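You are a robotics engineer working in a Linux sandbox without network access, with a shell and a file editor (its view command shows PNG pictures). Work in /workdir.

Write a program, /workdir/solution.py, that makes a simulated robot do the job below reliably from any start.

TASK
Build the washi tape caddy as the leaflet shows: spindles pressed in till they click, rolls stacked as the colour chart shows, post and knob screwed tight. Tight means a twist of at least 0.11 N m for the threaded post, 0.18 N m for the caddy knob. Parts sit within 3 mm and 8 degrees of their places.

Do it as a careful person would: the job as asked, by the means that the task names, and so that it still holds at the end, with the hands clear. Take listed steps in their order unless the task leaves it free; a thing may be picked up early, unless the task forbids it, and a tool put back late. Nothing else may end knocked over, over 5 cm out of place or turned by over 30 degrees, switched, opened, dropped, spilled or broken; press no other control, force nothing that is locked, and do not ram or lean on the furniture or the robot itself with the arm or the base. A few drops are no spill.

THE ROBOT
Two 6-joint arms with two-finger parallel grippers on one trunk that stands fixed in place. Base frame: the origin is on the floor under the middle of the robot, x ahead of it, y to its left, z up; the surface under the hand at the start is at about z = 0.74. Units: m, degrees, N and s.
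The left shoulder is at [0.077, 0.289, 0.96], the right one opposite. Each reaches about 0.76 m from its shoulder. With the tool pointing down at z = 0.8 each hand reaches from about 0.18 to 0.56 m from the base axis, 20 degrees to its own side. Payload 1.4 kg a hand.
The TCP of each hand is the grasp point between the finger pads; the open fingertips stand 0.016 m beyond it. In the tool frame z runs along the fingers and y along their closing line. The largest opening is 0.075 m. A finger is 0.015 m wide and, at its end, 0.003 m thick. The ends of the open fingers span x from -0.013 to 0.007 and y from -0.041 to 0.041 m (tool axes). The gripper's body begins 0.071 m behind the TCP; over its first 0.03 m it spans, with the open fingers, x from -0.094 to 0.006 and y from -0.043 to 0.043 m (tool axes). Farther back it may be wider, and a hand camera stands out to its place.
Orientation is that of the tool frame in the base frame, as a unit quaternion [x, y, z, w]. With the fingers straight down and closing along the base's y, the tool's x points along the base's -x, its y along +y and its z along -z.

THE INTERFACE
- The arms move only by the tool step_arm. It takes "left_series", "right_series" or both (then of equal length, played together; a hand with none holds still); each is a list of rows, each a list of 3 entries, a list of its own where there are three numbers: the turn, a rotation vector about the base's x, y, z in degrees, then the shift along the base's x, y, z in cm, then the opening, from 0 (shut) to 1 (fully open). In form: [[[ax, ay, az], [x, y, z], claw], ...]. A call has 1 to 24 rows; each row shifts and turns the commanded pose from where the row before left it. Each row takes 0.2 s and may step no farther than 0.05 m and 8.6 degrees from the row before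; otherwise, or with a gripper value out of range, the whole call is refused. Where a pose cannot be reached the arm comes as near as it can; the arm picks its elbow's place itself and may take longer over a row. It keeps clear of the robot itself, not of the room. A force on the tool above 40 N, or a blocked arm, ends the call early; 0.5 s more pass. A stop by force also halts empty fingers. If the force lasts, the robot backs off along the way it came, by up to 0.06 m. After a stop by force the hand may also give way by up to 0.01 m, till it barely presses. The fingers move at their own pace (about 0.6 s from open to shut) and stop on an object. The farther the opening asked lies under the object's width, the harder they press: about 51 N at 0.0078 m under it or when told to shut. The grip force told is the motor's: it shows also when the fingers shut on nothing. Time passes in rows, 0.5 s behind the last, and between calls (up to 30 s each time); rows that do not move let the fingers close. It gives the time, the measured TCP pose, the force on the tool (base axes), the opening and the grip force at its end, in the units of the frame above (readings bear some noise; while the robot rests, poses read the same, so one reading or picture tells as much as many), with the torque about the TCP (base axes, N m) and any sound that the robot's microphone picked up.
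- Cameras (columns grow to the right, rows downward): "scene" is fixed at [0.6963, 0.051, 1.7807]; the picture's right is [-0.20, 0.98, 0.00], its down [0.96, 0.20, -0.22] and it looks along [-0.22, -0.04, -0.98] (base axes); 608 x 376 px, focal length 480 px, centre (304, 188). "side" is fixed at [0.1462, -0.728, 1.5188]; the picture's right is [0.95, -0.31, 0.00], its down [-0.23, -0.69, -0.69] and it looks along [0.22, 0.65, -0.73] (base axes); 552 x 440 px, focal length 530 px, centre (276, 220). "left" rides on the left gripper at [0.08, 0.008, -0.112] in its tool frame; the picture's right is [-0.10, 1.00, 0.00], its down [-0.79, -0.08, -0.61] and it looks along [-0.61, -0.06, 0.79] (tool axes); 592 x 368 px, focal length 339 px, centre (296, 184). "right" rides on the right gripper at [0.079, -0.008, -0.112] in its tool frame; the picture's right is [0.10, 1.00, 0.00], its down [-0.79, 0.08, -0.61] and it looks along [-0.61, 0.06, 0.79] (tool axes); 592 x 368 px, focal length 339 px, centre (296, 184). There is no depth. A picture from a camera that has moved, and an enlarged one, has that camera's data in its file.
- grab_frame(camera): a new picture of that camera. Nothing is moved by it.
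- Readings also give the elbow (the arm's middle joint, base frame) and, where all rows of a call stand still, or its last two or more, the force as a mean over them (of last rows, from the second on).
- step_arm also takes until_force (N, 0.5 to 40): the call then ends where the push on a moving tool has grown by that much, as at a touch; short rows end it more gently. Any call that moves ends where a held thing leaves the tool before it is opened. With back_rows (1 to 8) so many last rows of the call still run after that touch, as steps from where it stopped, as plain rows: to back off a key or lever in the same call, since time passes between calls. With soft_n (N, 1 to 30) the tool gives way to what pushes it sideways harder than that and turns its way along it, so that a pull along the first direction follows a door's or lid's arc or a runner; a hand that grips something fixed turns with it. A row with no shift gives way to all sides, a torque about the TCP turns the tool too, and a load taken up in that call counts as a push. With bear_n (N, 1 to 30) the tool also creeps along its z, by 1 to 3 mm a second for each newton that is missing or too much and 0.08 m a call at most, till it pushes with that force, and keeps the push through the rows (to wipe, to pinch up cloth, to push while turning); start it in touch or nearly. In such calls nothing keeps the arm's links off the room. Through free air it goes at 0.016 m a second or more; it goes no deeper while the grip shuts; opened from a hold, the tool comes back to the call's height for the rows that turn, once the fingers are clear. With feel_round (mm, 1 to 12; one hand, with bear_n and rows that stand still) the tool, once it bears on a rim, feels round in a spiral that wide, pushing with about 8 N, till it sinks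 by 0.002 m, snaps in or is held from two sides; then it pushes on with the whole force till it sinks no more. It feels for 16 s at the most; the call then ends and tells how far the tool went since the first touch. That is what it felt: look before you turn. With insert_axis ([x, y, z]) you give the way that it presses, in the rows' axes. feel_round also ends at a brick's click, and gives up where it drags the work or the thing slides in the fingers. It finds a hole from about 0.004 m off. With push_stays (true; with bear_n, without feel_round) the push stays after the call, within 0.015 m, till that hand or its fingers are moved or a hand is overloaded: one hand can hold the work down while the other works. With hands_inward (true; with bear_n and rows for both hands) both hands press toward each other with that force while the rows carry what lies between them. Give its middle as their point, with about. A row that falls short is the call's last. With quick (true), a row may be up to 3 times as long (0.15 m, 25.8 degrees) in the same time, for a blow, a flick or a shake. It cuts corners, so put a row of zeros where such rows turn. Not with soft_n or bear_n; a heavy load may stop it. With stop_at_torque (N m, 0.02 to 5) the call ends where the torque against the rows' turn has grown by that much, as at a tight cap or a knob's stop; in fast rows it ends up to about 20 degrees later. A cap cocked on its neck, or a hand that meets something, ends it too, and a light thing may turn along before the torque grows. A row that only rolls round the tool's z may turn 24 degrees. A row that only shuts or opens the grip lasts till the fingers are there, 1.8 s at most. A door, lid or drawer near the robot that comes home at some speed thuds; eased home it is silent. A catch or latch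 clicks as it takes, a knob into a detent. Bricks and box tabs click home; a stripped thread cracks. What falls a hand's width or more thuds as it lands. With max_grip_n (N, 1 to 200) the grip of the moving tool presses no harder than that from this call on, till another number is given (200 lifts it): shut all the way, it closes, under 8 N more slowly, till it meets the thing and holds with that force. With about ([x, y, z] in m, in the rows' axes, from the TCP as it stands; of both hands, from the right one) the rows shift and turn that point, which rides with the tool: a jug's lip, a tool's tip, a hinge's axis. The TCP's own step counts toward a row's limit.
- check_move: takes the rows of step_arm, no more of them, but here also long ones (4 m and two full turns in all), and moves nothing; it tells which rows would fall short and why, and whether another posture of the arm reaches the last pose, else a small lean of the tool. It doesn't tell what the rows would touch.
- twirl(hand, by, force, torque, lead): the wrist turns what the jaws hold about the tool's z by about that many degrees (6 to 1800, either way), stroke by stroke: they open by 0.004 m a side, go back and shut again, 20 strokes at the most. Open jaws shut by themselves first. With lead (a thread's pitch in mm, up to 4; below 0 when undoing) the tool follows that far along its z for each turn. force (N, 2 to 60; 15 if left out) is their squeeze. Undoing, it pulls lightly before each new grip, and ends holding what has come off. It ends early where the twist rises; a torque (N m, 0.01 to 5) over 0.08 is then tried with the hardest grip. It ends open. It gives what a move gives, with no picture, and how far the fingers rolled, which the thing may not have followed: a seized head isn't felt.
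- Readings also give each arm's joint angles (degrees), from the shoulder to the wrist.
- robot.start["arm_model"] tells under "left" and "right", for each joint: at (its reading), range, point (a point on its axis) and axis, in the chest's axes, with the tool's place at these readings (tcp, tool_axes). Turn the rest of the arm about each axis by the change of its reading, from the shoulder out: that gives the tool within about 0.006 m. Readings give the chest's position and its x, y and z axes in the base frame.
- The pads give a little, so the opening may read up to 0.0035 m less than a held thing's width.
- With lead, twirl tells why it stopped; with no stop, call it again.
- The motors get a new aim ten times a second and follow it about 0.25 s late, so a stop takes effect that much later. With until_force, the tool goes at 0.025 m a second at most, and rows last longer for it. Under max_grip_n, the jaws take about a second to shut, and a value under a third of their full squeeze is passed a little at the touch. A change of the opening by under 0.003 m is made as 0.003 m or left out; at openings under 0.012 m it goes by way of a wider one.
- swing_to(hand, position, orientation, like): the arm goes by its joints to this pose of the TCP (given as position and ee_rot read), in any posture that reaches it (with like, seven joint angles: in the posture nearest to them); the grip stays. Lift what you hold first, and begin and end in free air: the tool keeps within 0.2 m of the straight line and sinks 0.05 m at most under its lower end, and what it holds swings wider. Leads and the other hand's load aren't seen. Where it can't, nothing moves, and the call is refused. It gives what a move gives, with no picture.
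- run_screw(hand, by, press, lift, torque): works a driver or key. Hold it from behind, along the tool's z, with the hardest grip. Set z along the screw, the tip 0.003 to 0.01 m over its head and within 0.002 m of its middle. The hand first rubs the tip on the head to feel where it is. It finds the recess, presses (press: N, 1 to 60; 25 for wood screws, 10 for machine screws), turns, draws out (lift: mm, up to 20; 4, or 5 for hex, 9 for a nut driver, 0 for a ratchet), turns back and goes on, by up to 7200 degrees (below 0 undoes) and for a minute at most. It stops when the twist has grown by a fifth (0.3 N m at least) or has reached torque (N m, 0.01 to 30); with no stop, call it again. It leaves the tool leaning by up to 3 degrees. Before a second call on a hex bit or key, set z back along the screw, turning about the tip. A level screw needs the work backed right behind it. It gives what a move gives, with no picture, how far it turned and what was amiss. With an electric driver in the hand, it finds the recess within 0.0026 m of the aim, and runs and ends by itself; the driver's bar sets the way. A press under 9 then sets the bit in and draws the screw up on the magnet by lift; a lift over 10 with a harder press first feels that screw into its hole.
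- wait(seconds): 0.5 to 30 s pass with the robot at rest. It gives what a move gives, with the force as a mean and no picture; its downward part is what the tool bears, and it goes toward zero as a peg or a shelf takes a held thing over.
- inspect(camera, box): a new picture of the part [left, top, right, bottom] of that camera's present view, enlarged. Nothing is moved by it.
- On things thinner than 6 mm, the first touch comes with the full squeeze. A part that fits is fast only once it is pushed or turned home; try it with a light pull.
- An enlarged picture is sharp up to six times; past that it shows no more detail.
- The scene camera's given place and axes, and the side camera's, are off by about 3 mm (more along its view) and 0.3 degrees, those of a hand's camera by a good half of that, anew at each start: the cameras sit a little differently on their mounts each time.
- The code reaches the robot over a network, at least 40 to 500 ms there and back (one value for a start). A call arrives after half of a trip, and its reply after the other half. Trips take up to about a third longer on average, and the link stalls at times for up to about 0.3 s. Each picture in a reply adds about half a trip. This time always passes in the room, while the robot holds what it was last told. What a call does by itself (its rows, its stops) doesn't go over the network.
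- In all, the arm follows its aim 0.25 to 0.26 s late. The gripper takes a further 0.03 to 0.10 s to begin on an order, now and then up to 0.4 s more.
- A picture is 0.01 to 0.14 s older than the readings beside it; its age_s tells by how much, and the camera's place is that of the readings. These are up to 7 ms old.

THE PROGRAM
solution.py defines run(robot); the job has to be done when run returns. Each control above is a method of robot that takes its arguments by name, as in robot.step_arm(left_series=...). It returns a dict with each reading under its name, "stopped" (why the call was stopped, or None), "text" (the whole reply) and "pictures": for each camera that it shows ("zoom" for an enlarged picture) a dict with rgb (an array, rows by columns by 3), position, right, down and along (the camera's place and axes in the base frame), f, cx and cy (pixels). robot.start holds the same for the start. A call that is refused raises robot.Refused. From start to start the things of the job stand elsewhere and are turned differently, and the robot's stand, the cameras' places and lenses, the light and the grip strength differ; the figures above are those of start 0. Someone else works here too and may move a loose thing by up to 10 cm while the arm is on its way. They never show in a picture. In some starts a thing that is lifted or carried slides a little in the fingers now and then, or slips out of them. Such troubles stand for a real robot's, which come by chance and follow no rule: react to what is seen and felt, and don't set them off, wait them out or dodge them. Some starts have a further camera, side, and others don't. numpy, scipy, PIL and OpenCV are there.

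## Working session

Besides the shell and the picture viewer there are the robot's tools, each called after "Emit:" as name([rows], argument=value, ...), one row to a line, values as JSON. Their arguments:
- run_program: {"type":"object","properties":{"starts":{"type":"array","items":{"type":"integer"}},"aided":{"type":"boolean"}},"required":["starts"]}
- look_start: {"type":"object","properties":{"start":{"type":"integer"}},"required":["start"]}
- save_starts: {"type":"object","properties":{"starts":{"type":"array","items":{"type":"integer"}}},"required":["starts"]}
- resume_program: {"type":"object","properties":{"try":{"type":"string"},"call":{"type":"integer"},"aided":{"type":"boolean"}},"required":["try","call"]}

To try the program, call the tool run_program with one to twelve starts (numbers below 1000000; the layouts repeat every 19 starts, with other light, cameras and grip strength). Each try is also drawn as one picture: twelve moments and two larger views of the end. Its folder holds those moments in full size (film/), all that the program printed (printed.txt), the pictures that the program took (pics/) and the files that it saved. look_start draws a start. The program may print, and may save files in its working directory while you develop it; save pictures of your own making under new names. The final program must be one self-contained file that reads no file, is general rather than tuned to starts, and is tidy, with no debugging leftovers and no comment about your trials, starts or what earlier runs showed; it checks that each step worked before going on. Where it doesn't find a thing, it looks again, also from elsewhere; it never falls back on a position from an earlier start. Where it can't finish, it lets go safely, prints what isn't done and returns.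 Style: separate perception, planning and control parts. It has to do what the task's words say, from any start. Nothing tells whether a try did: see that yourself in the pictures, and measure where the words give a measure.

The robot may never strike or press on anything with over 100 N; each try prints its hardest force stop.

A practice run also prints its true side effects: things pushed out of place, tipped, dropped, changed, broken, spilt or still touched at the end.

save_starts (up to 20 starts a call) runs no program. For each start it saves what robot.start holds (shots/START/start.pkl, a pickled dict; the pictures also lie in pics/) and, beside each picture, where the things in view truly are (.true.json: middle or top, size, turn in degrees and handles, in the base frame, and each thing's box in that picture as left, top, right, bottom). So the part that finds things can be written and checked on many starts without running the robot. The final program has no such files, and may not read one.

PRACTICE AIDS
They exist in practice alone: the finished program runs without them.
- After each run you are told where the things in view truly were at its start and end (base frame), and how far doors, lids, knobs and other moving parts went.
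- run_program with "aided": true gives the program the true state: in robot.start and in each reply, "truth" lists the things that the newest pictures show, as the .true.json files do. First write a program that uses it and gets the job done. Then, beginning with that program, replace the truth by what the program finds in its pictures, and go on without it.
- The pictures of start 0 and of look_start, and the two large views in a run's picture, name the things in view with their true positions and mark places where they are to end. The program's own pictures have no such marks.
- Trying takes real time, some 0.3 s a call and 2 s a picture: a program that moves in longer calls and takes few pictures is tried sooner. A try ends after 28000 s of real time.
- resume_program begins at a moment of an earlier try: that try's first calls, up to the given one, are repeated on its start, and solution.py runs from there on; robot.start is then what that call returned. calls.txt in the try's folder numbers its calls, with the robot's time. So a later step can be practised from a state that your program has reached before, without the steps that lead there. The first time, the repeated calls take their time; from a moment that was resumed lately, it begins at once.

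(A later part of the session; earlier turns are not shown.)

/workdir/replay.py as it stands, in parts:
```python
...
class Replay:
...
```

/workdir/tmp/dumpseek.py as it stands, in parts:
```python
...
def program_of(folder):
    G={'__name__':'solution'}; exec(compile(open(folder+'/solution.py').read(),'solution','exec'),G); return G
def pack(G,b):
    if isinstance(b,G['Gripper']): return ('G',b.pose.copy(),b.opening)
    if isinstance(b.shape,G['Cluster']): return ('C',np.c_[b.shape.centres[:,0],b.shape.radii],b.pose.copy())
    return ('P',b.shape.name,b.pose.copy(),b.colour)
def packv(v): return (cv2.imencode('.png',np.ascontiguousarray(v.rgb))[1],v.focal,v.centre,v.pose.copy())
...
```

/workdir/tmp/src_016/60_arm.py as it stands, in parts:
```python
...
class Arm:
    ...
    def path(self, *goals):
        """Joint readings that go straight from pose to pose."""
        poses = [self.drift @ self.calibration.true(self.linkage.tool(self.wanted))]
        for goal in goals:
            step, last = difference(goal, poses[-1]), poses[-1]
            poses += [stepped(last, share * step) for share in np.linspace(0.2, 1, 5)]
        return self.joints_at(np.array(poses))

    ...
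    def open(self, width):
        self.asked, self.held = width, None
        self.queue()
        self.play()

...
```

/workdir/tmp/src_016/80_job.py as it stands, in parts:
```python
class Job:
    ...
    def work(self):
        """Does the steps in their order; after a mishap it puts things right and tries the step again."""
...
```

View /workdir/tmp/o.png

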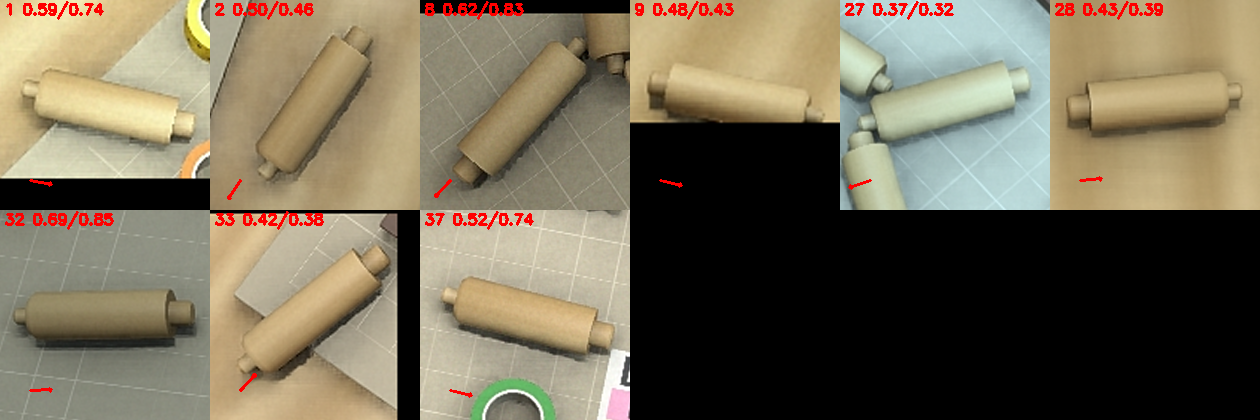

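```bash
cd /workdir && cat > tmp/dumpspin.py <<'E'
"""replays the spindle steps of a run and saves every grasp / see_held situation"""
import sys; sys.path.insert(0,'/workdir'); sys.path.insert(0,'/workdir/tmp')
from dumpseek import *
class Stop(BaseException): pass
for folder in sys.argv[1:]:
    G=program_of(folder); out=[]; inner=G['fit_edges']
    def fe(parts,views,pivot,doubt,reach,blockers=(),start=None):
        f=inner(parts,views,pivot,doubt,reach,blockers,start); fr=sys._getframe(1); who=fr.f_code.co_name
        if who in ('see_held','grasp'):
            if parts[0].shape.name!='spindle': raise Stop
            arm=fr.f_locals.get('arm'); caller=sys._getframe(2).f_code.co_name
            if caller!='engage':
                B=fr.f_locals.get('bench') or fr.f_locals['self']
                out.append(dict(n=G['REC'].n,who=who,caller=caller,parts=[pack(G,p) for p in parts],views=[packv(v) for v in views],pivot=pivot,doubt=doubt,blockers=[pack(G,b) for b in blockers],fit=(f.motion,f.support,f.seen),tool=arm.pose,scene=[pack(G,p) for p in B.scene.parts]))
        return f
    G['fit_edges']=fe
    R=Replay(folder); G['REC']=G['Rec'](R); J=G['load'](folder+'/ck_1.pkl'); R.k=G['REC'].n
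    try: J.work()
    except (Stop,End,Exception) as e: print(type(e).__name__,e)
    pickle.dump(out,open('tmp/seek_sp'+folder.split('start')[-1]+'.pkl','wb')); print(folder,len(out),flush=True)
E
(python tmp/dumpspin.py runs/016_start{20,22,25,27,28,29} > tmp/d1.log 2>&1 &) ; python tmp/dumpspin.py runs/016_start{30,32,33,34,36,37} > tmp/d2.log 2>&1; sleep 20; cat tmp/d1.log tmp/d2.log
```

```text
Traceback (most recent call last):
  File "/workdir/tmp/dumpspin.py", line 17, in <module>
    R=Replay(folder); G['REC']=G['Rec'](R); J=G['load'](folder+'/ck_1.pkl'); R.k=G['REC'].n
                                              ~~~~~~~~~^^^^^^^^^^^^^^^^^^^^
  File "solution", line 2588, in load
AttributeError: Can't get attribute 'Refused' on <module '__main__' from '/workdir/tmp/dumpspin.py'>
Traceback (most recent call last):
  File "/workdir/tmp/dumpspin.py", line 17, in <module>
    R=Replay(folder); G['REC']=G['Rec'](R); J=G['load'](folder+'/ck_1.pkl'); R.k=G['REC'].n
                                              ~~~~~~~~~^^^^^^^^^^^^^^^^^^^^
  File "solution", line 2588, in load
AttributeError: Can't get attribute 'Refused' on <module '__main__' from '/workdir/tmp/dumpspin.py'>
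```

```bash
cd /workdir && wc -l src/* && cat src/10_head* src/20_geometry* 
```

```text
    25 src/10_head.py
   459 src/20_geometry.py
    87 src/25_linkage.py
   276 src/30_fit.py
   110 src/35_spot.py
   250 src/40_survey.py
   104 src/45_calibrate.py
   411 src/50_plan.py
   208 src/60_arm.py
   457 src/70_work.py
   147 src/80_job.py
    14 src/90_run.py
  2548 total
"""Builds the washi tape caddy: post, spindles, rolls, plate and knob.

The file has four parts. GEOMETRY holds the shapes of the parts and of the gripper.
PERCEPTION finds those shapes in pictures. PLANNING chooses grasps and ways.
CONTROL moves the arms, and checks each step of the leaflet before it goes on.
Poses are 4 x 4 matrices, lengths are in metres unless they are marked MM.
"""
import contextlib
import functools
import itertools

import cv2
import numpy as np
from scipy.optimize import least_squares, linear_sum_assignment
from scipy.spatial import ConvexHull
from scipy.spatial.transform import Rotation

cv2.setNumThreads(1)

MM = 0.001
DEG = np.pi / 180
X, Y, Z = np.eye(3)
HANDS = ("left", "right")


# ======================================================================================
# GEOMETRY
# ======================================================================================

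def unit(v):
    return v / np.maximum(np.linalg.norm(v, axis=-1, keepdims=True), 1e-12)


def length(v):
    return float(np.linalg.norm(v))


def turn(vector):
    """The rotation matrix of a rotation vector."""
    return cv2.Rodrigues(np.asarray(vector, float))[0]


def turn_vector(matrix):
    return Rotation.from_matrix(matrix).as_rotvec()


def turn_onto(a, b):
    """The smallest rotation that takes the direction a to the direction b."""
    axis = np.cross(a, b)
    if length(axis) < 1e-9:
        axis = np.cross(a, X if abs(a[0]) < 0.9 else Y)
    return turn(unit(axis) * angle_between(a, b))


def angle_between(a, b):
    return float(np.arctan2(length(np.cross(a, b)), a @ b))


def bearing(v):
    return float(np.arctan2(v[1], v[0]))


def heading(angle):
    return np.array([np.cos(angle), np.sin(angle), 0.0])


def wrap(angle, period=2 * np.pi):
    return (angle + period / 2) % period - period / 2


def frame(position=(0, 0, 0), rotation=None):
    pose = np.eye(4)
    pose[:3, 3] = position
    if rotation is not None:
        pose[:3, :3] = rotation
    return pose


def inverse(pose):
    return np.linalg.inv(pose)


def apply(pose, points):
    return np.asarray(points) @ pose[:3, :3].T + pose[:3, 3]


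def shifted(poses, shift):
    poses = poses.copy()
    poses[..., :3, 3] += shift
    return poses


def twist(step, pivot):
    """The motion that turns by step[:3] about the pivot and then shifts by step[3:]."""
    rotation = turn(step[:3])
    return frame(pivot - rotation @ pivot + step[3:], rotation)


def difference(goal, pose):
    """The step that takes a pose to the goal, about the pose's own origin."""
    return np.r_[turn_vector(goal[:3, :3] @ pose[:3, :3].T), goal[:3, 3] - pose[:3, 3]]


def stepped(pose, step):
    return twist(step, pose[:3, 3]) @ pose


def around(angles):
    return np.stack([np.cos(angles), np.sin(angles), np.zeros_like(angles)], -1)


def edge_rows(points, tangents, outward, polarity=0):
    """Edge points as rows: place, direction, outer side, and +1 if that side is the brighter."""
    rows = np.empty((len(points), 10))
    rows[:, 0:3], rows[:, 3:6], rows[:, 6:9], rows[:, 9] = points, tangents, outward, polarity
    return rows


def circle_rows(centre, radius, spacing, polarity=0, start=0.0, sweep=2 * np.pi):
    count = max(int(radius * sweep / spacing), int(16 * sweep / (2 * np.pi)))
    radial = around(start + (np.arange(count) + 0.5) * sweep / count)
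    return edge_rows(centre + radius * radial, np.cross(Z, radial), radial, polarity)


def line_rows(start, end, outward, spacing, polarity=0):
    count = max(int(length(end - start) / spacing), 1)
    share = (np.arange(count)[:, None] + 0.5) / count
    return edge_rows(start + share * (end - start), unit(end - start), outward, polarity)


class Shape:
    """A rigid part: the edges that a camera sees of it, and upright cylinders that fill it."""

    cylinders = np.zeros((0, 5))  # x, y, radius, bottom, top

    @property
    def middle(self):
        return Z * (self.cylinders[:, 3].min() + self.cylinders[:, 4].max()) / 2

    @property
    def extent(self):
        """The radius of a ball round the middle that holds the whole part."""
        x, y, radius, bottom, top = self.cylinders.T
        height = np.maximum(abs(bottom - self.middle[2]), abs(top - self.middle[2]))
        return float(np.hypot(np.hypot(x, y) + radius, height).max())

    @functools.cache
    def skin(self, spacing):
        """Points on the part's outside."""
        rings = []
        for x, y, radius, bottom, top in self.cylinders:
            count = 4 * int(np.ceil(np.pi * radius / spacing / 2))
            ring = radius * around(np.arange(count) * 2 * np.pi / count)
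            rings += [ring + [x, y, z] for z in np.linspace(bottom, top, 2 + int((top - bottom) / spacing))]
        return np.concatenate(rings)

    def hides(self, points, eye):
        """Which points lie behind this part for an eye; all in the part's frame."""
        x, y, radius, bottom, top = self.cylinders.T[:, :, None]
        slack = 0.4 * MM
        ray = eye - points
        px, py = points[:, 0] - x, points[:, 1] - y
        a = ray[:, 0] ** 2 + ray[:, 1] ** 2 + 1e-12
        b = px * ray[:, 0] + py * ray[:, 1]
        square = b * b - a * (px * px + py * py - (radius - slack) ** 2)
        root = np.sqrt(np.maximum(square, 0))
        rise = np.where(abs(ray[:, 2]) < 1e-9, 1e-9, ray[:, 2])
        low, high = (bottom + slack - points[:, 2]) / rise, (top - slack - points[:, 2]) / rise
        enter = np.maximum(np.maximum((-b - root) / a, np.minimum(low, high)), 0)
        leave = np.minimum(np.minimum((-b + root) / a, np.maximum(low, high)), 1)
        return ((square > 0) & (enter < leave)).any(0)

    def gap(self, points):
        """The distance of points from the part, below zero inside it."""
        x, y, radius, bottom, top = self.cylinders.T[:, :, None]
        out = np.hypot(points[:, 0] - x, points[:, 1] - y) - radius
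        over = np.maximum(bottom - points[:, 2], points[:, 2] - top)
        inside = np.minimum(np.maximum(out, over), 0)
        return (np.hypot(np.maximum(out, 0), np.maximum(over, 0)) + inside).min(0)


class Turned(Shape):
    """A part that is round about its z.

    The profile lists (radius, height, mark) in MM, from the bottom outwards and upwards.
    A corner marked "smooth" or "hollow" shows only against the background or not at all;
    a number marks a sharp one, and tells which side is brighter (0: either).
    """

    def __init__(self, name, profile, spacing, holes=()):
        self.name, self.spacing = name, spacing * MM
        self.corners = np.array([corner[:2] for corner in profile]) * MM
        self.marks = [corner[2] for corner in profile]
        slope = unit(np.diff(self.corners, axis=0))
        self.normals = np.c_[slope[:, 1], -slope[:, 0]]
        self.holes = [circle_rows(centre, radius, 1.2 * MM, 1) for centre, radius in holes]
        self.rings = [circle_rows(Z * height, radius, self.spacing * min(1, radius / (8 * MM)))
                      if radius > 0 else None for radius, height in self.corners]
        cylinders = []
        for (r0, z0), (r1, z1) in zip(self.corners, self.corners[1:]):
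            if z1 > z0:
                cuts = np.linspace(0, 1, 2 + int(abs(r1 - r0) / (2.5 * MM)))
                radii, heights = r0 + cuts * (r1 - r0), z0 + cuts * (z1 - z0)
                for radius, low, high in zip(np.minimum(radii[1:], radii[:-1]), heights, heights[1:]):
                    if cylinders and cylinders[-1][2] == radius:
                        cylinders[-1][4] = high
                    else:
                        cylinders.append([0, 0, radius, low, high])
        self.cylinders = np.array(cylinders)

    def edges(self, eye):
        rows = list(self.holes) if self.holes and eye[2] > 0 else []
        for k, (ring, mark) in enumerate(zip(self.rings, self.marks)):
            if ring is None or mark == "hollow":
                continue
            ring, sight = ring.copy(), eye - ring[:, :3]
            sides = [ring[:, 6:9] * normal[0] + Z * normal[1] for normal in self.normals[k - 1:k + 1]]
            below, above = ((side * sight).sum(1) > 0 for side in sides)
            if mark in (0, "smooth"):
                ring[:, 6:9] = sides[0] + sides[1]
            else:
                ring[:, 9] = mark
            rows.append(ring[below != above if mark == "smooth" else below | above])
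        distance, towards = np.hypot(eye[0], eye[1]), bearing(eye)
        for (r0, z0), (r1, z1) in zip(self.corners, self.corners[1:]):
            if z1 - z0 > 1.4 * MM:
                cosine = (r0 + (r1 - r0) / (z1 - z0) * (eye[2] - z0)) / max(distance, 1e-9)
                if abs(cosine) < 1:
                    for side in (-1, 1):
                        radial = heading(towards + side * np.arccos(cosine))
                        rows.append(line_rows(radial * r0 + Z * z0, radial * r1 + Z * z1, radial,
                                              min(self.spacing, 1.5 * MM)))
        return np.concatenate(rows)


class Star(Shape):
    """The three-armed plate; its origin is the middle of its lower face."""

    name, spacing = "plate", 2.5 * MM
    half_width, thickness = 16 * MM, 8 * MM

    def __init__(self):
        rim, self.holes, cylinders = [], [circle_rows(np.zeros(3), 3.85 * MM, 1.0 * MM, 1)], []
        for k in range(3):
            along, across = heading(k * 120 * DEG), heading((k * 120 + 90) * DEG)
            tip = along * SOCKET_RADIUS
            rim.append(circle_rows(tip, self.half_width, 2.5 * MM, 0, (k * 120 - 90) * DEG, np.pi))
            for side in (across, -across):
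                offset = side * self.half_width
                rim.append(line_rows(along * 11 * MM + offset, tip + offset, side, 2.5 * MM))
            self.holes.append(circle_rows(tip, 4.75 * MM, 1.2 * MM, 1))
            cylinders += [[*(tip * share)[:2], self.half_width, 0, self.thickness]
                          for share in (0.2, 0.46, 0.73, 1)]
        self.rim, self.holes = np.concatenate(rim), np.concatenate(self.holes)
        self.cylinders = np.array(cylinders)

    def edges(self, eye):
        near, far = (self.thickness, 0.0) if eye[2] > self.thickness / 2 else (0.0, self.thickness)
        face = np.concatenate([self.rim, self.holes])
        foot = self.rim[((eye - self.rim[:, :3]) * self.rim[:, 6:9]).sum(1) > 0]
        face[:, 2], foot[:, 2] = near, far
        return np.concatenate([face, foot])


class Slab(Shape):
    """A flat box, its size in MM; its origin is the middle of its upper face."""

    def __init__(self, name, size, spacing, marks=()):
        self.name, self.size, self.spacing, self.marks = name, np.array(size) * MM, spacing * MM, list(marks)
        half = self.size * [0.5, 0.5, 0]
        self.rim = np.concatenate([line_rows(half * (out - along), half * (out + along), out, spacing * MM)
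                                   for out, along in ((X, Y), (-X, Y), (Y, X), (-Y, X))])

    @property
    def middle(self):
        return -Z * self.size[2] / 2

    @property
    def extent(self):
        return length(self.size) / 2

    def skin(self, spacing):
        return np.concatenate([self.rim[:, :3], self.rim[:, :3] - Z * self.size[2]])

    def edges(self, eye):
        near = ((eye - self.rim[:, :3]) * self.rim[:, 6:9]).sum(1) > 0
        foot = self.rim[near & (self.size[2] > 0)]
        foot[:, 2] = -self.size[2]
        return np.concatenate([self.rim, foot, *self.marks])

    def hides(self, points, eye):
        ray = np.where(abs(eye - points) < 1e-9, 1e-9, eye - points)
        sides = [(self.middle + sign * (self.size / 2 - 0.4 * MM) - points) / ray for sign in (-1, 1)]
        enter, leave = np.minimum(*sides).max(1), np.maximum(*sides).min(1)
        return (np.maximum(enter, 0) < np.minimum(leave, 1)) & (self.size[2] > 0)

    def gap(self, points):
        out = abs(points - self.middle) - self.size / 2
        return np.linalg.norm(np.maximum(out, 0), axis=-1) + np.minimum(out.max(-1), 0)


class Cluster(Shape):
    """A rough stand-in for something bulky, made of balls (x, y, z, radius)."""

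    name = "arm"

    def __init__(self, balls):
        self.centres, self.radii = balls[:, None, :3], balls[:, 3:]

    @property
    def middle(self):
        return self.centres.mean(0)[0]

    @property
    def extent(self):
        return float((np.linalg.norm(self.centres - self.middle, axis=2) + self.radii).max())

    def hides(self, points, eye):
        sight = points - eye
        share = np.clip(((self.centres - eye) * sight).sum(2) / (sight ** 2).sum(1), 0, 1)
        return (np.linalg.norm(eye + share[..., None] * sight - self.centres, axis=2) < self.radii).any(0)

    def gap(self, points):
        return (np.linalg.norm(points - self.centres, axis=2) - self.radii).min(0)


TABLE_HEIGHT = 0.74
SOCKET_RADIUS = 45 * MM
SOCKETS = {"back": 0.0, "left": 120 * DEG, "right": -120 * DEG}
BASE_HEIGHT, MAT_HEIGHT = 17.5 * MM, 9 * MM
STUD_HEIGHT, POST_HEIGHT, PEG_LENGTH, ROLL_HEIGHT = 9.5 * MM, 66 * MM, 10 * MM, 15 * MM

BASE = Turned("base", [(0, -17.5, 0), (72, -17.5, 0), (72, -2, "smooth"), (70, 0, "smooth"),
                       (3, 0, "hollow"), (3, 8, "hollow"), (2, 9.5, "hollow"), (0, 9.5, 0)], 4,
              holes=[(heading(angle) * SOCKET_RADIUS, 6.1 * MM) for angle in SOCKETS.values()])
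POST = Turned("post", [(0, 0, 0), (10, 0, 0), (10, 11, 0), (10, 66, 0), (2.9, 66, "hollow"),
                       (2.9, 80.5, "hollow"), (2, 82, "smooth"), (0, 82, 0)], 1.5)
SPINDLE = Turned("spindle", [(0, -10, 0), (4.9, -10, "smooth"), (5.9, -9, "smooth"), (5.9, 0, "hollow"),
                             (11.5, 0, 0), (11.5, 63, "smooth"), (9.5, 66, "smooth"), (4, 66, "hollow"),
                             (4, 72, "smooth"), (2.8, 74, "smooth"), (0, 74, 0)], 1.5)
ROLL = Turned("roll", [(0, 0, 0), (20, 0, 0), (20, 15, 0), (13.25, 15, 1), (0, 15, 0)], 2)
KNOB = Turned("knob", [(0, 0, 0), (9, 0, 0), (9, 11, 0), (16, 17.5, "smooth"), (16, 29, "smooth"),
                       (14.5, 32, "smooth"), (8, 35, "smooth"), (0, 35.5, 0)], 1.5)
PLATE = Star()
POST_PIN = Turned("post's pin", [(0, 0, 0), (3, 0, 0), (3, 9, 0), (0, 9, 0)], 2)
PLATE_RISER = Turned("plate's riser", [(0, -8, 0), (15, -8, 0), (15, 0, 0), (0, 0, 0)], 2)
MAT = Slab("mat", (320, 720, 9), 10)
RACK_HOLES = np.outer([-65, 0, 65], Y) * MM
RACK = Slab("rack", (36, 180, 12), 4, [circle_rows(hole, 6.5 * MM, 2 * MM, 1) for hole in RACK_HOLES])
CHART_COLUMNS = {"back": 0.0, "left": 62 * MM, "right": -62 * MM}
CHART_ROWS = np.array([-28.2, -11.6, 5.0, 21.6]) * MM
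CHART = Slab("chart", (100, 190, 0), 4,
             [line_rows(Y * (y + side * 29 * MM) - X * 35 * MM, Y * (y + side * 29 * MM) + X * 12 * MM,
                        Y * side, 4 * MM, 1) for y in CHART_COLUMNS.values() for side in (-1, 1)]
             + [line_rows(np.array([-37.6, y, 0]) * MM, np.array([-37.6, y + 68, 0]) * MM, X, 4 * MM, 1)
                for y in (-90, 22)])
LEAFLET = Slab("leaflet", (330, 480, 6), 10)
BENCH = Slab("robot's bench", (240, 870, 54), 10)


class Part:
    """One thing on the table: a shape at a pose."""

    def __init__(self, shape, pose, colour=None):
        self.shape, self.pose, self.colour = shape, pose, colour

    @property
    def name(self):
        return f"{self.colour} {self.shape.name}" if self.colour else self.shape.name

    @property
    def middle(self):
        return apply(self.pose, self.shape.middle)

    @property
    def axis(self):
        return self.pose[:3, 2]

    @property
    def face(self):
        """Points where the part shows its own colour."""
        if self.shape is ROLL:
            ring = 17.3 * MM * around(np.arange(24) * 15 * DEG)
            return apply(self.pose, ring + Z * (ROLL_HEIGHT if self.axis[2] > 0 else 0))
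        return apply(self.pose, self.shape.skin(6 * MM) * 0.7 + self.shape.middle * 0.3)

    def at(self, pose):
        return Part(self.shape, pose, self.colour)

    def hides(self, points, eye):
        sight = unit(points - eye)
        near = np.linalg.norm(np.cross(self.middle - eye, sight), axis=1) < self.shape.extent
        hidden = np.zeros(len(points), bool)
        if near.any():
            local = inverse(self.pose)
            hidden[near] = self.shape.hides(apply(local, points[near]), apply(local, eye))
        return hidden

    def gap(self, points):
        return self.shape.gap(apply(inverse(self.pose), points))


def bounds(parts, margin):
    """The corners of a box round some parts."""
    skin = np.concatenate([apply(part.pose, part.shape.skin(12 * MM)) for part in parts])
    return np.array(list(itertools.product(*zip(skin.min(0) - margin, skin.max(0) + margin))))


ROBOT_BENCH = Part(BENCH, frame([0.05, 0, 0.87]))


class Gripper:
    """The gripper at a pose and an opening, as far as it blocks a view or may touch things."""

    # Cuts through a finger in MM: tool z, rear x, front x, thickness.
    CUTS = np.array([(16, -7, 5.5, 2.7), (0, -20, 6, 5.3), (-12, -31, 6, 7.5), (-37, -60, 6, 18),
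                     (-55, -94, 6, 25.5), (-71, -94, 6, 25.5)]) * MM
    FULL_OPENING = 75 * MM
    BULK = np.array([(x, y, -82, 13) for x in np.linspace(-84, -4, 5) for y in (-33, -11, 11, 33)]
                    + [(-44, 0, -115, 42), (-44, 0, -170, 52)]
                    + [(15, 0, -115, 12), (35, 0, -115, 12), (55, 0, -115, 12), (83, -6, -116, 22), (83, 6, -116, 22)]) * MM

    def __init__(self, pose, opening):
        self.pose, self.opening = pose, opening

    @staticmethod
    def hull(cuts):
        corners = [(x, y, z) for z, rear, front, thickness in cuts
                   for x in (rear, front) for y in (0, thickness)]
        return np.unique(ConvexHull(corners).equations.round(9), axis=0)

    @classmethod
    @functools.lru_cache(64)
    def balls(cls, opening):
        """Balls (x, y, z, radius) in the tool's frame that outline the whole hand."""
        balls = []
        for z in np.array([16, 10, 2, -6, -15, -26, -38, -55]) * MM:
            rear, front, thickness = (np.interp(-z, -cls.CUTS[:, 0], cls.CUTS[:, k]) for k in (1, 2, 3))
            for x in np.linspace(rear, front, 3 if z > -20 * MM else 5):
                for side, depth in itertools.product((-1, 1), (0, thickness)):
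                    balls.append((x, side * (opening / 2 + depth), z, max(-z, 0) / 40))
        return np.r_[balls, cls.BULK]

    def hides(self, points, eye):
        local = inverse(self.pose)
        points, eye = apply(local, points), apply(local, eye)
        if length(eye) < 0.16:
            share = (-0.058 - eye[2]) / np.maximum(points[:, 2] - eye[2], 1e-9)
            hidden = eye[0] + share * (points[:, 0] - eye[0]) < 0.008
        else:
            hidden = Cluster(self.BULK + [0, 0, 0, 8 * MM]).hides(points, eye)
        for side, planes in itertools.product((-1, 1), FINGER_HULLS):
            start, end = (p * [1, side, 1] - Y * self.opening / 2 for p in (eye, points))
            margin = np.where(planes[:, 1] < -0.99, 0.6 * MM, 1.5 * MM)
            height = planes[:, :3] @ start + planes[:, 3] - margin
            slope = (end - start) @ planes[:, :3].T
            cross = -height / np.where(abs(slope) < 1e-12, 1e-12, slope)
            enter = np.where(slope < 0, cross, 0).max(1)
            hidden |= enter < np.minimum(np.where(slope >= 0, cross, 1).min(1), 1)
        return hidden


FINGER_HULLS = [Gripper.hull(Gripper.CUTS[:3]), Gripper.hull(Gripper.CUTS[2:])]


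class Fingers(Shape):
    """The outline of the open fingers, as the hand's own camera sees it."""

    name = "fingers"
    middle, extent = np.zeros(3), 0.0

    def __init__(self, opening):
        self.rows = []
        for side in (-1, 1):
            inner, tip, bend, root = (np.array([x * MM, side * (opening / 2 + y * MM), z * MM]) for x, y, z in
                                      ((5.5, 0, 15.8), (5.5, 2.7, 15.8), (5.7, 7.4, -11.1), (5.9, 25.3, -54.1)))
            for start, end, outward, spacing in ((inner, tip, Z, 0.2), (tip, bend, Y * side, 1.5), (bend, root, Y * side, 2.5)):
                self.rows.append(line_rows(start + 0.12 * (end - start), end - 0.12 * (end - start),
                                           outward, spacing * MM, 1))

    def edges(self, eye):
        return np.concatenate(self.rows)
```

```bash
cd /workdir && cat src/70_work* 
```

```text
class Workbench:
    """Both arms and what they know of the table: moves them about and looks at the work."""

    CALIBRATION_VIEWS = 7
    SEEN, CLEAR = 0.4, 0.62
    SEARCH_TARGETS = [(0.62, 0.05), (0.62, 0.36), (0.3, 0.42), (0.27, 0.1)]

    def __init__(self, robot):
        self.link, self.scene, self.assembly, self.phantoms = Link(robot), Scene(), [], []
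        self.arms = {hand: Arm(self.link, hand) for hand in HANDS}
        self.planner = Planner(self.scene, {hand: arm.calibration for hand, arm in self.arms.items()})

    def other(self, arm):
        return self.arms[HANDS[arm.hand == HANDS[0]]]

    @property
    def base(self):
        return self.assembly[0]

    def loose(self, step):
        """The parts on the table that would do for a step."""
        return [part for part in self.scene.all(step.shape) if part not in self.assembly and part.colour == step.colour]

    def blockers(self, *but):
        """All that may stand between a camera and the parts that it looks at."""
        return [part for part in self.scene.parts if part not in but and part.shape not in (MAT, CHART)] + self.own_parts()

    def own_parts(self):
        return [blocker for arm in self.arms.values() for blocker in (arm.gripper, arm.links)]

    # ---- Getting about

    def travel(self, arm, joints, opening=None):
        """Takes an arm to joint readings, clear of the things on the table."""
        balls = Gripper.balls(round(max(arm.opening, opening or 0), 3))
        if arm.held:
            skin = apply(arm.grip, arm.held.shape.skin(12 * MM))
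            balls = np.r_[balls, np.c_[skin, np.zeros(len(skin))]]
        idle = self.other(arm)
        obstacles = self.planner.obstacles(arm.held) + [idle.links, Part(Cluster(Gripper.BULK), idle.pose)]
        route = self.planner.route(arm.hand, arm.joints, joints, balls, obstacles)
        arm.drift, arm.anchored, arm.lag = np.eye(4), False, arm.lag / 2
        arm.asked = arm.asked if opening is None else opening
        arm.follow(route)

    def rest(self, arm, joints):
        if length(joints - arm.joints) > 5 * DEG:
            self.travel(arm, joints)

    def post_lookout(self, arm):
        self.rest(arm, self.planner.lookouts[arm.hand])

    def travel_to(self, arm, pose, opening=None):
        """Takes a hand to a pose, once the other one is out of its way."""
        self.post_lookout(self.other(arm))
        arm.drift = np.eye(4)
        self.travel(arm, arm.joints_at(pose), opening)

    def park(self):
        for arm in sorted(self.arms.values(), key=lambda arm: abs(arm.pose[1, 3])):
            self.rest(arm, self.planner.parking(arm.hand))

    # ---- Looking over the table

    def survey(self, wanted):
        """Searches the scene camera's view for the parts that are not known."""
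        self.park()
        views = self.link.scene_views(Search.WORKSPACE)
        Search(self.scene, views, self.own_parts(), phantoms=self.phantoms).run(wanted)
        return views

    def overview(self, arm, joints):
        """A hand's view of the table from a stance, or None. The known parts in it calibrate the arm."""
        calibration = arm.calibration
        try:
            self.travel(arm, joints)
        except Mishap:
            return None
        picture = self.link.picture(arm.hand)
        read = View.told_pose(picture) @ inverse(calibration.told_camera)
        calibration.see_fingers(picture, arm.opening)
        view = View(picture, arm.pose @ calibration.camera)
        for wide in (False, True)[calibration.doubt(read) > DEG:]:
            camera, fit = locate_camera(self.scene.parts, view, [arm.gripper, ROBOT_BENCH], wide)
            if fit.support > 0.5:
                break
        if fit.support > self.SEEN:
            calibration.learn(read, camera, fit)
            view.pose = camera
        elif calibration.doubt(read) > DEG:
            return None
        return view, Gripper(view.pose @ inverse(calibration.camera), arm.opening)

    def calibrate(self, arm):
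        """Learns how the arm truly stands; gives the overviews that it took for that."""
        arm.calibration.see_fingers(self.link.lenses[arm.hand], self.link.robot.start[f"{arm.hand}_grip_width"])
        stances, overviews = list(self.planner.calibration_stances(arm.hand, self.CALIBRATION_VIEWS)), []
        joints = stances[0]
        while stances:
            stances.sort(key=lambda stance: abs(stance - joints).max())
            joints = stances.pop(0)
            overviews.append(self.overview(arm, joints))
        self.travel(arm, self.planner.parking(arm.hand))
        return [overview for overview in overviews if overview]

    def search_closely(self, wanted):
        """Goes over the table with the hands' cameras till the wanted parts are found."""
        for arm in self.arms.values():
            self.park()
            for x, y in self.SEARCH_TARGETS:
                if Search.lacks(self.scene, wanted):
                    target = np.array([x, y * np.sign(arm.linkage.origin[1]), TopView.LEVEL])
                    overview = self.overview(arm, self.planner.search_stance(arm.hand, target))
                    if overview:
                        Search.within_sight(self.scene, *overview).run(wanted)

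    # ---- Looking at the assembly

    def follow_assembly(self, view, shift, spin):
        """Finds the base, which is loose, within a shift and a spin of where it was."""
        centre = self.base.pose[:3, 3]
        fit = seek_edges(self.assembly, [view], centre, spread([0.02, 0.02, 3], [3, 3, 0.05]), 2 * MM,
                         self.blockers(*self.assembly), shifts_within(shift, 3 * MM, X, Y), turns_within(spin, 4 * DEG, Z, centre))
        note("  follow", fit)
        if fit.support > self.SEEN:
            moved = fit.motion @ self.base.pose
            motion = frame(np.r_[moved[:2, 3], centre[2]], turn(Z * bearing(moved[:3, 0]))) @ inverse(self.base.pose)
            for part in self.assembly:
                part.pose = motion @ part.pose
        return fit.support > self.SEEN

    def find_assembly(self):
        """Looks for the base in the scene camera, with the arms out of the way."""
        self.park()
        for shift in (0.03, 0.12):
            view = View(self.link.picture("scene", None, bounds(self.assembly, shift)))
            if self.follow_assembly(view, shift, 56 * DEG):
                return self.planner.choose_lookouts()
        raise Mishap("the base is not found")

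    def anchor(self, arm, view):
        """Corrects an arm's drift, and its view, by the sight of the assembly."""
        centre, doubt = self.base.pose[:3, 3], spread([0.4, 0.4, 1.5], 3)
        blockers = self.blockers(*self.assembly)
        fit = fit_edges(self.assembly, [view], centre, doubt, 7 * MM, blockers)
        if fit.support < self.CLEAR:
            wide = seek_edges(self.assembly, [view], centre, doubt, 2 * MM, blockers,
                              shifts_within(12 * MM, 3 * MM, X, Y, Z), turns_within(4 * DEG, 4 * DEG, Z, centre))
            fit = max(fit, wide, key=lambda fit: fit.merit)
        note("  anchor", arm.hand, fit)
        arm.anchored = fit.support > self.SEEN
        if arm.anchored:
            arm.drift, view.pose = inverse(fit.motion) @ arm.drift, inverse(fit.motion) @ view.pose
            if arm.held:
                arm.held.pose = arm.pose @ arm.grip
        return arm.anchored

    def watch(self, watcher, parts=(), spin=12 * DEG):
        """The idle hand's view of some parts at the assembly, or None if it doesn't show the base.

        Once the hand is anchored, its views tell how the base moves.
        """
        view = watcher.look(np.r_[bounds([*parts, *self.assembly], 15 * MM)])
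        seen = self.follow_assembly(view, 12 * MM, spin) if watcher.anchored else self.anchor(watcher, view)
        return view if seen else None

    def both_views(self, arm, part):
        """The views of a part at the assembly through the other hand's camera and through the hand's own."""
        side = self.watch(self.other(arm), [part])
        own = arm.look(np.r_[bounds([part], 10 * MM), bounds([self.base], 2 * MM)])
        if not self.anchor(arm, own) and side is None:
            raise Mishap("the base is not where it was")
        return [own] if side is None else [own, side]

    def see_held(self, arm):
        """Finds how the held part stands to the assembly.

        It may have slid or turned between the pads; that is believed where it fits the pictures much better.
        """
        part, views = arm.held, self.both_views(arm, arm.held)
        axes, pads, blockers = arm.pose[:3, :3], apply(arm.pose, Z * 9 * MM), self.blockers(part)
        near = fit_edges([part], views, pads, spread((1, 1.5, 1), (2, 1, 2), axes), 3 * MM, blockers)
        wide = seek_edges([part], views, pads, spread((0.5, 1.5, 0.5), (1.5, 0.7, 1.5), axes), MM, blockers,
                          shifts_within(16 * MM, 1.5 * MM, axes[:, 0], axes[:, 2]), turns_within(21 * DEG, 3 * DEG, axes[:, 1], pads))
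        marks = bounds([part], 0.0)
        apart = np.linalg.norm(apply(wide.motion, marks) - apply(near.motion, marks), axis=1).max()
        wide.seen = min(wide.seen, near.seen)
        fit = wide if wide.merit > near.merit * np.interp(apart, (3 * MM, 9 * MM), (1, 1.35)) else near
        note("  held", fit, "near" if fit is near else "wide", near.merit, wide.merit, apart / MM)
        if fit.support < self.SEEN:
            raise Mishap(f"the {part.name} is not seen in the hand")
        part.pose = fit.motion @ part.pose
        arm.grip = inverse(arm.pose) @ part.pose

    def see_seated(self, part, step, views):
        """How far above its seat a part stands; infinite if it is not seen there."""
        seat, middle = self.base.pose @ step.seat, step.entries[0] / 2
        yaw = bearing(seat[:3, 0]) if part.shape is PLATE else bearing(part.pose[:3, 0])
        guess = part.at(frame(seat[:3, 3] + Z * middle, turn(Z * yaw)))
        play = {ROLL: 1.5, PLATE: 0.6}.get(part.shape, 0.25)
        shifts = shifts_within(middle + 2 * MM, 0.75 * MM, Z)[:, None] @ shifts_within(play * MM, 1.4 * MM, X, Y)
        fit = seek_edges([guess], views, guess.middle, spread(play, (play, play, 1.5)), 0.8 * MM, self.blockers(part),
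                         shifts.reshape(-1, 4, 4))
        note("  seated", fit, (apply(fit.motion, guess.pose[:3, 3]) - seat[:3, 3]) / MM)
        if fit.support < self.SEEN:
            return np.inf
        part.pose = fit.motion @ guess.pose
        return part.pose[2, 3] - seat[2, 3]


class Handling:
    """What the hands do with a part: take it up, bring it to its seat and make it fast."""

    ARM_DOUBT = spread(0.4, 2.5)
    PECKS, PECK_DEPTH, PECK_RISE, DRAG = 10, 5.5 * MM, 3.5 * MM, 10 * MM
    TORQUES = {POST: 0.2, KNOB: 0.26}
    STROKES, SWEEP, PROVING_SWEEP, STROKE_PUSH = 80, 104 * DEG, 50 * DEG, 11

    def __init__(self, bench):
        self.bench, self.planner = bench, bench.planner
        self.handled, self.last_hold = None, None

    # ---- Picking up and setting down

    def grasp(self, part, transfer, lift=Planner.PICK_LIFT):
        """Closes a hand on a part; None if the part is not quite where the transfer expects it."""
        bench, grasps = self.bench, GRASPS[part.shape]
        arm, hold = bench.arms[transfer.hand], inverse(part.pose) @ transfer.pick
        self.handled, self.last_hold = part, (arm.hand, hold)
        if transfer.cost > Planner.WORST_COST:
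            raise Mishap(f"no hand can get at the {part.name}")
        bench.travel_to(arm, raised(transfer.pick, lift), grasps.width + 2 * Planner.PICK_MARGIN)
        view, blockers = arm.look(bounds([part], 0.035)), bench.blockers(part)
        doubt = self.ARM_DOUBT + rest_doubt(part, 1.5)
        fit = fit_edges([part], [view], part.middle, doubt, 7 * MM, blockers)
        if fit.support < bench.CLEAR or abs(part.axis[2]) < 0.5:
            spin = 24 * DEG * (abs(part.axis[2]) < 0.5 or part.shape is PLATE)
            wide = seek_edges([part], [view], part.middle, doubt, 1.5 * MM, blockers,
                              shifts_within(24 * MM, 2 * MM, X, Y), turns_within(spin, 4 * DEG, Z, part.middle))
            fit = max(fit, wide, key=lambda fit: fit.merit)
        note("pick", part.name, arm.hand, transfer.cost, fit)
        if fit.support < bench.SEEN:
            bench.phantoms.append(part.at(part.pose))
            raise Mishap(f"the {part.name} is not where it was")
        if length(fit.pivot - part.middle) > 8 * MM or length(turn_vector(fit.motion[:3, :3])) > 8 * DEG:
            part.pose = fit.motion @ part.pose
            return None
        arm.drift = inverse(fit.motion) @ arm.drift
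        arm.move(raised(transfer.pick, 0.7 * lift), raised(transfer.pick, 0.5 * MM), pace=0.015)
        arm.settle(transfer.pick, 1.2 * MM)
        arm.shut(grasps.squeeze)
        note("shut", arm.opening, arm.told("grasp_force"), dif(arm.pose, transfer.pick))
        if not arm.spans(part.shape):
            raise Mishap(f"the fingers did not close on the {part.name}")
        miss = inverse(transfer.pick) @ arm.pose
        arm.held, arm.grip = part, frame(-miss[:3, 3] * [1, 0, 1]) @ inverse(hold)
        return arm

    def fetch(self, step):
        """Takes up the handiest part for a step, in a grasp that suits its seat; by way of the mat if need be."""
        choices = self.bench.loose(step)
        if not choices:
            raise Mishap(f"the {step.name} is not found")
        for _ in range(6):
            part, transfer = self.planner.choose(choices, step)
            arm, choices = self.grasp(part, transfer), [part]
            if arm:
                arm.move(raised(arm.pose, Planner.PICK_LIFT), pace=0.02)
                if transfer.stop is None:
                    return arm
                self.set_down(arm, [transfer.stop])
        raise Mishap(f"the {step.name} could not be taken up")

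    def set_down(self, arm, stops):
        """Lays the held part on the mat, in the first of some poses that the hand can bring it to."""
        part = arm.held
        landing = self.planner.landing(arm.hand, part, arm.grip, list(stops))
        if landing is None:
            raise Mishap(f"the {part.name} can't be laid down")
        down, stop = landing
        self.bench.travel_to(arm, raised(down, 30 * MM))
        arm.move(raised(down, 12 * MM), pace=0.015)
        arm.bear(raised(down, -3 * MM))
        self.let_go(arm, raised(down, Planner.PICK_LIFT), Planner.PICK_MARGIN)
        part.pose = stop

    def let_go(self, arm, retreat, margin):
        arm.open(GRASPS[arm.held.shape].width + 2 * margin)
        arm.move(retreat, pace=0.02)

    # ---- Bringing a part to its seat

    def present(self, arm, step):
        """Carries the held part to above its seat; gives the pose on the base at which it is to be let go."""
        bench, part = self.bench, arm.held
        if bench.watch(bench.other(arm)) is None:
            raise Mishap("the base is not where it was")
        limit = Planner.WORST_COST
        for _ in range(3):
            grip = arm.grip
            release, cost = self.planner.release(arm.hand, part, step, grip)
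            if cost > limit:
                break
            release, limit = inverse(bench.base.pose) @ release, min(limit, max(cost, Planner.FAIR_COST) + 2)
            bench.travel_to(arm, self.over(step, release, step.lift) @ inverse(grip))
            bench.see_held(arm)
            slid = difference(arm.grip, grip)
            if length(slid[:3]) < 5 * DEG and length(slid[3:]) < 7 * MM:
                return release
        raise Mishap(f"the {part.name} sits badly in the hand")

    def over(self, step, release, height):
        """The pose of a part at a height over its seat."""
        return self.bench.base.pose @ raised(release, step.seat[2, 3] + height - release[2, 3])

    def engage(self, arm, step, release):
        """Sets the held part onto its peg or into its hole.

        It is lowered a little way; where it is stopped short it is lifted, set right by what
        the cameras show, and tried again. After some misses the tries go round the likeliest place.
        """
        bench, part = self.bench, arm.held
        entries, bias, pecks, home = list(step.entries), np.zeros(3), 0, bench.base.pose[:3, 3]
        for _ in range(self.PECKS + 6):
            aside = 1.1 * step.play * heading(pecks * 137 * DEG) * (pecks > 2 and pecks % 3 > 0)
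            above, below = (shifted(self.over(step, release, entries[0] + rise), aside - bias) @ inverse(arm.grip)
                            for rise in (self.PECK_RISE, -self.PECK_DEPTH))
            miss = difference(self.over(step, release, entries[0] + self.PECK_RISE), part.pose)
            corner = raised(arm.pose, miss[5]) if miss[5] > 0 else raised(above, -miss[5])
            if length(miss[3:]) > 9 * step.play or length(miss[3:5]) > 3.5 * step.play:
                note("align", miss / UN)
                arm.move(corner, above, pace=0.012)
                bench.see_held(arm)
                continue
            arm.lead(arm.path(corner, above), 0.01)
            arm.queue()
            arm.bear(below, pace=0.003)
            bench.see_held(arm)
            error = difference(part.pose, self.over(step, release, entries[0]))
            note("peck", pecks, "before", miss / UN, "after", error / UN, "aside", aside[:2] / MM, arm.told("wrist_force"))
            if error[5] + length(error[3:5]) / 2 > -step.bite:
                bias += 0.5 * np.r_[error[3:5] - aside[:2], 0]
                pecks += 1
            else:
                entries.pop(0)
                if not entries:
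                    step.part = part
                    return
            if pecks == self.PECKS or length(bench.base.pose[:3, 3] - home) > self.DRAG:
                break
        raise Mishap(f"the {part.name} does not go on")

    # ---- Making it fast

    def slide_home(self, arm, step, release):
        """Lowers a roll or the plate as far as the fingers have room, and lets it go."""
        part = arm.held
        down, up = (self.over(step, release, height) @ inverse(arm.grip)
                    for height in (release[2, 3] - step.seat[2, 3] - 0.5 * MM, step.clear + 12 * MM))
        arm.bear(down, pace=0.01)
        note("slid", dif(arm.pose, down), arm.told("wrist_force"))
        if arm.pose[2, 3] > down[2, 3] + 8 * MM:
            arm.bear(arm.pose)
        self.let_go(arm, up, Planner.PLACE_MARGIN)
        step.fastened = True

    def press_home(self, arm, step, release):
        """Presses a spindle down, harder and harder, till it clicks. One that isn't in its socket is kept in hand."""
        bench, part = self.bench, arm.held
        level = (bench.base.pose @ step.seat)[2, 3]
        home = raised(arm.pose, level - part.pose[2, 3])
        bench.link.clicked = False
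        for push in (10, 15, 20, 25, 30):
            if not bench.link.clicked and length(arm.told("wrist_force")) < 31:
                arm.bear(home, push=push, pace=0.012)
                note("press", push, dif(arm.pose, home), arm.told("wrist_force"), arm.told("torque"))
        arm.bear(home, pace=0.02)
        note("eased", dif(arm.pose, home), arm.told("wrist_force"))
        if bench.link.clicked:
            step.tolerance = Step.TOLERANCE[ROLL]
        else:
            bench.see_held(arm)
            if part.pose[2, 3] - level > step.entries[0] - 2 * MM:
                step.part = None
                raise Mishap(f"the {part.name} has missed its socket")
        self.let_go(arm, self.planner.way_out(arm.hand, home, 35 * MM), Planner.PICK_MARGIN)
        step.fastened = True

    def screw_home(self, arm, step, release):
        """Turns the post or the knob stroke by stroke, till the torque stops one stroke and at once the next.

        The base is loose. The hand presses it down so that it doesn't turn along, and each
        stroke draws it back towards where it stood.
        """
        bench, part = self.bench, arm.held
        home, stopped = bench.base.pose[:3, 3], False
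        height = part.pose[2, 3] - (bench.base.pose @ step.seat)[2, 3]
        for _ in range(self.STROKES):
            proving = stopped
            poses = self.turn_back(arm, step, height, self.PROVING_SWEEP if proving else self.SWEEP)
            pull = (home - bench.base.pose[:3, 3]).clip(-3 * MM, 3 * MM) * (not proving)
            turned, stopped = self.turn_on(arm, step, shifted(poses, np.linspace(0, 1, len(poses))[:, None] * pull), proving)
            if stopped and proving and turned < 15 * DEG:
                break
            view = bench.watch(bench.other(arm), [part], 56 * DEG)
            if view is None:
                raise Mishap("the base is not where it was")
            seen = bench.see_seated(part, step, [view])
            height = seen if np.isfinite(seen) else height
        else:
            raise Mishap(f"the {part.name} does not get tight")
        arm.move(self.planner.way_out(arm.hand, arm.pose, 40 * MM), pace=0.02)
        step.fastened = True

    def turn_back(self, arm, step, height, sweep):
        """Takes open fingers back round the part, and gives the poses of the next stroke.

        A hand that still holds the part starts from where it is, so that the thread catches first.
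        """
        hold = inverse(arm.grip) if arm.held else self.last_hold[1]
        yaw = bearing(arm.pose[:3, 1]) - bearing(hold[:3, 1])
        step.part.pose = frame(apply(self.bench.base.pose, step.seat[:3, 3]) + Z * height, turn(Z * yaw))
        angles = self.planner.stroke(arm.hand, step.part, hold, 2 * np.pi if arm.held else sweep)
        if len(angles) < 6:
            raise Mishap(f"there is no room to turn the {step.name}")
        if arm.held:
            angles = np.linspace(0, np.clip(angles[-1], -sweep, 0), 20)
        else:
            arm.lead(arm.path(*step.part.pose @ spins(np.linspace(0, angles[0], 12)) @ hold), ease=0.1)
            arm.finish()
        return step.part.pose @ spins(angles) @ hold

    def turn_on(self, arm, step, poses, slowly):
        """Grips, turns through one stroke and lets go; gives the angle, and whether the torque ended it."""
        grasps, joints, push = GRASPS[step.shape], arm.joints_at(poses), self.STROKE_PUSH
        arm.lead(joints[:1])
        arm.asked = 0.0
        arm.queue()
        arm.lead(joints[:1], 0.015, push)
        arm.finish(max_grip_n=grasps.squeeze)
        if not arm.spans(step.shape):
            raise Mishap(f"the fingers did not close on the {step.name}")
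        start = arm.pose
        arm.lead(joints, push=push, ease=0.1, turn_pace=2.5 * DEG if slowly else Arm.TURN_PACE)
        stopped = arm.play(stop_at_torque=self.TORQUES[step.shape])
        turned = wrap(bearing(start[:3, 1]) - bearing(arm.pose[:3, 1]))
        note("turned", turned / DEG, "of", len(poses) * 4, slowly, dif(arm.pose, poses[int(np.argmin([length(difference(pose, arm.pose)[:3]) for pose in poses]))]), arm.opening, arm.told("wrist_force"), arm.told("torque"))
        if stopped and "torque" not in stopped:
            raise Blocked(f"the {arm.hand} arm was stopped: {stopped}")
        arm.lead(arm.wanted[None], 0.02)
        arm.queue()
        arm.open(grasps.width + 2 * Planner.PICK_MARGIN)
        if arm.pose[2, 3] > poses[0, 2, 3] + 7 * MM:
            raise Mishap(f"the hand has slipped up the {step.name}")
        return turned, bool(stopped)
```

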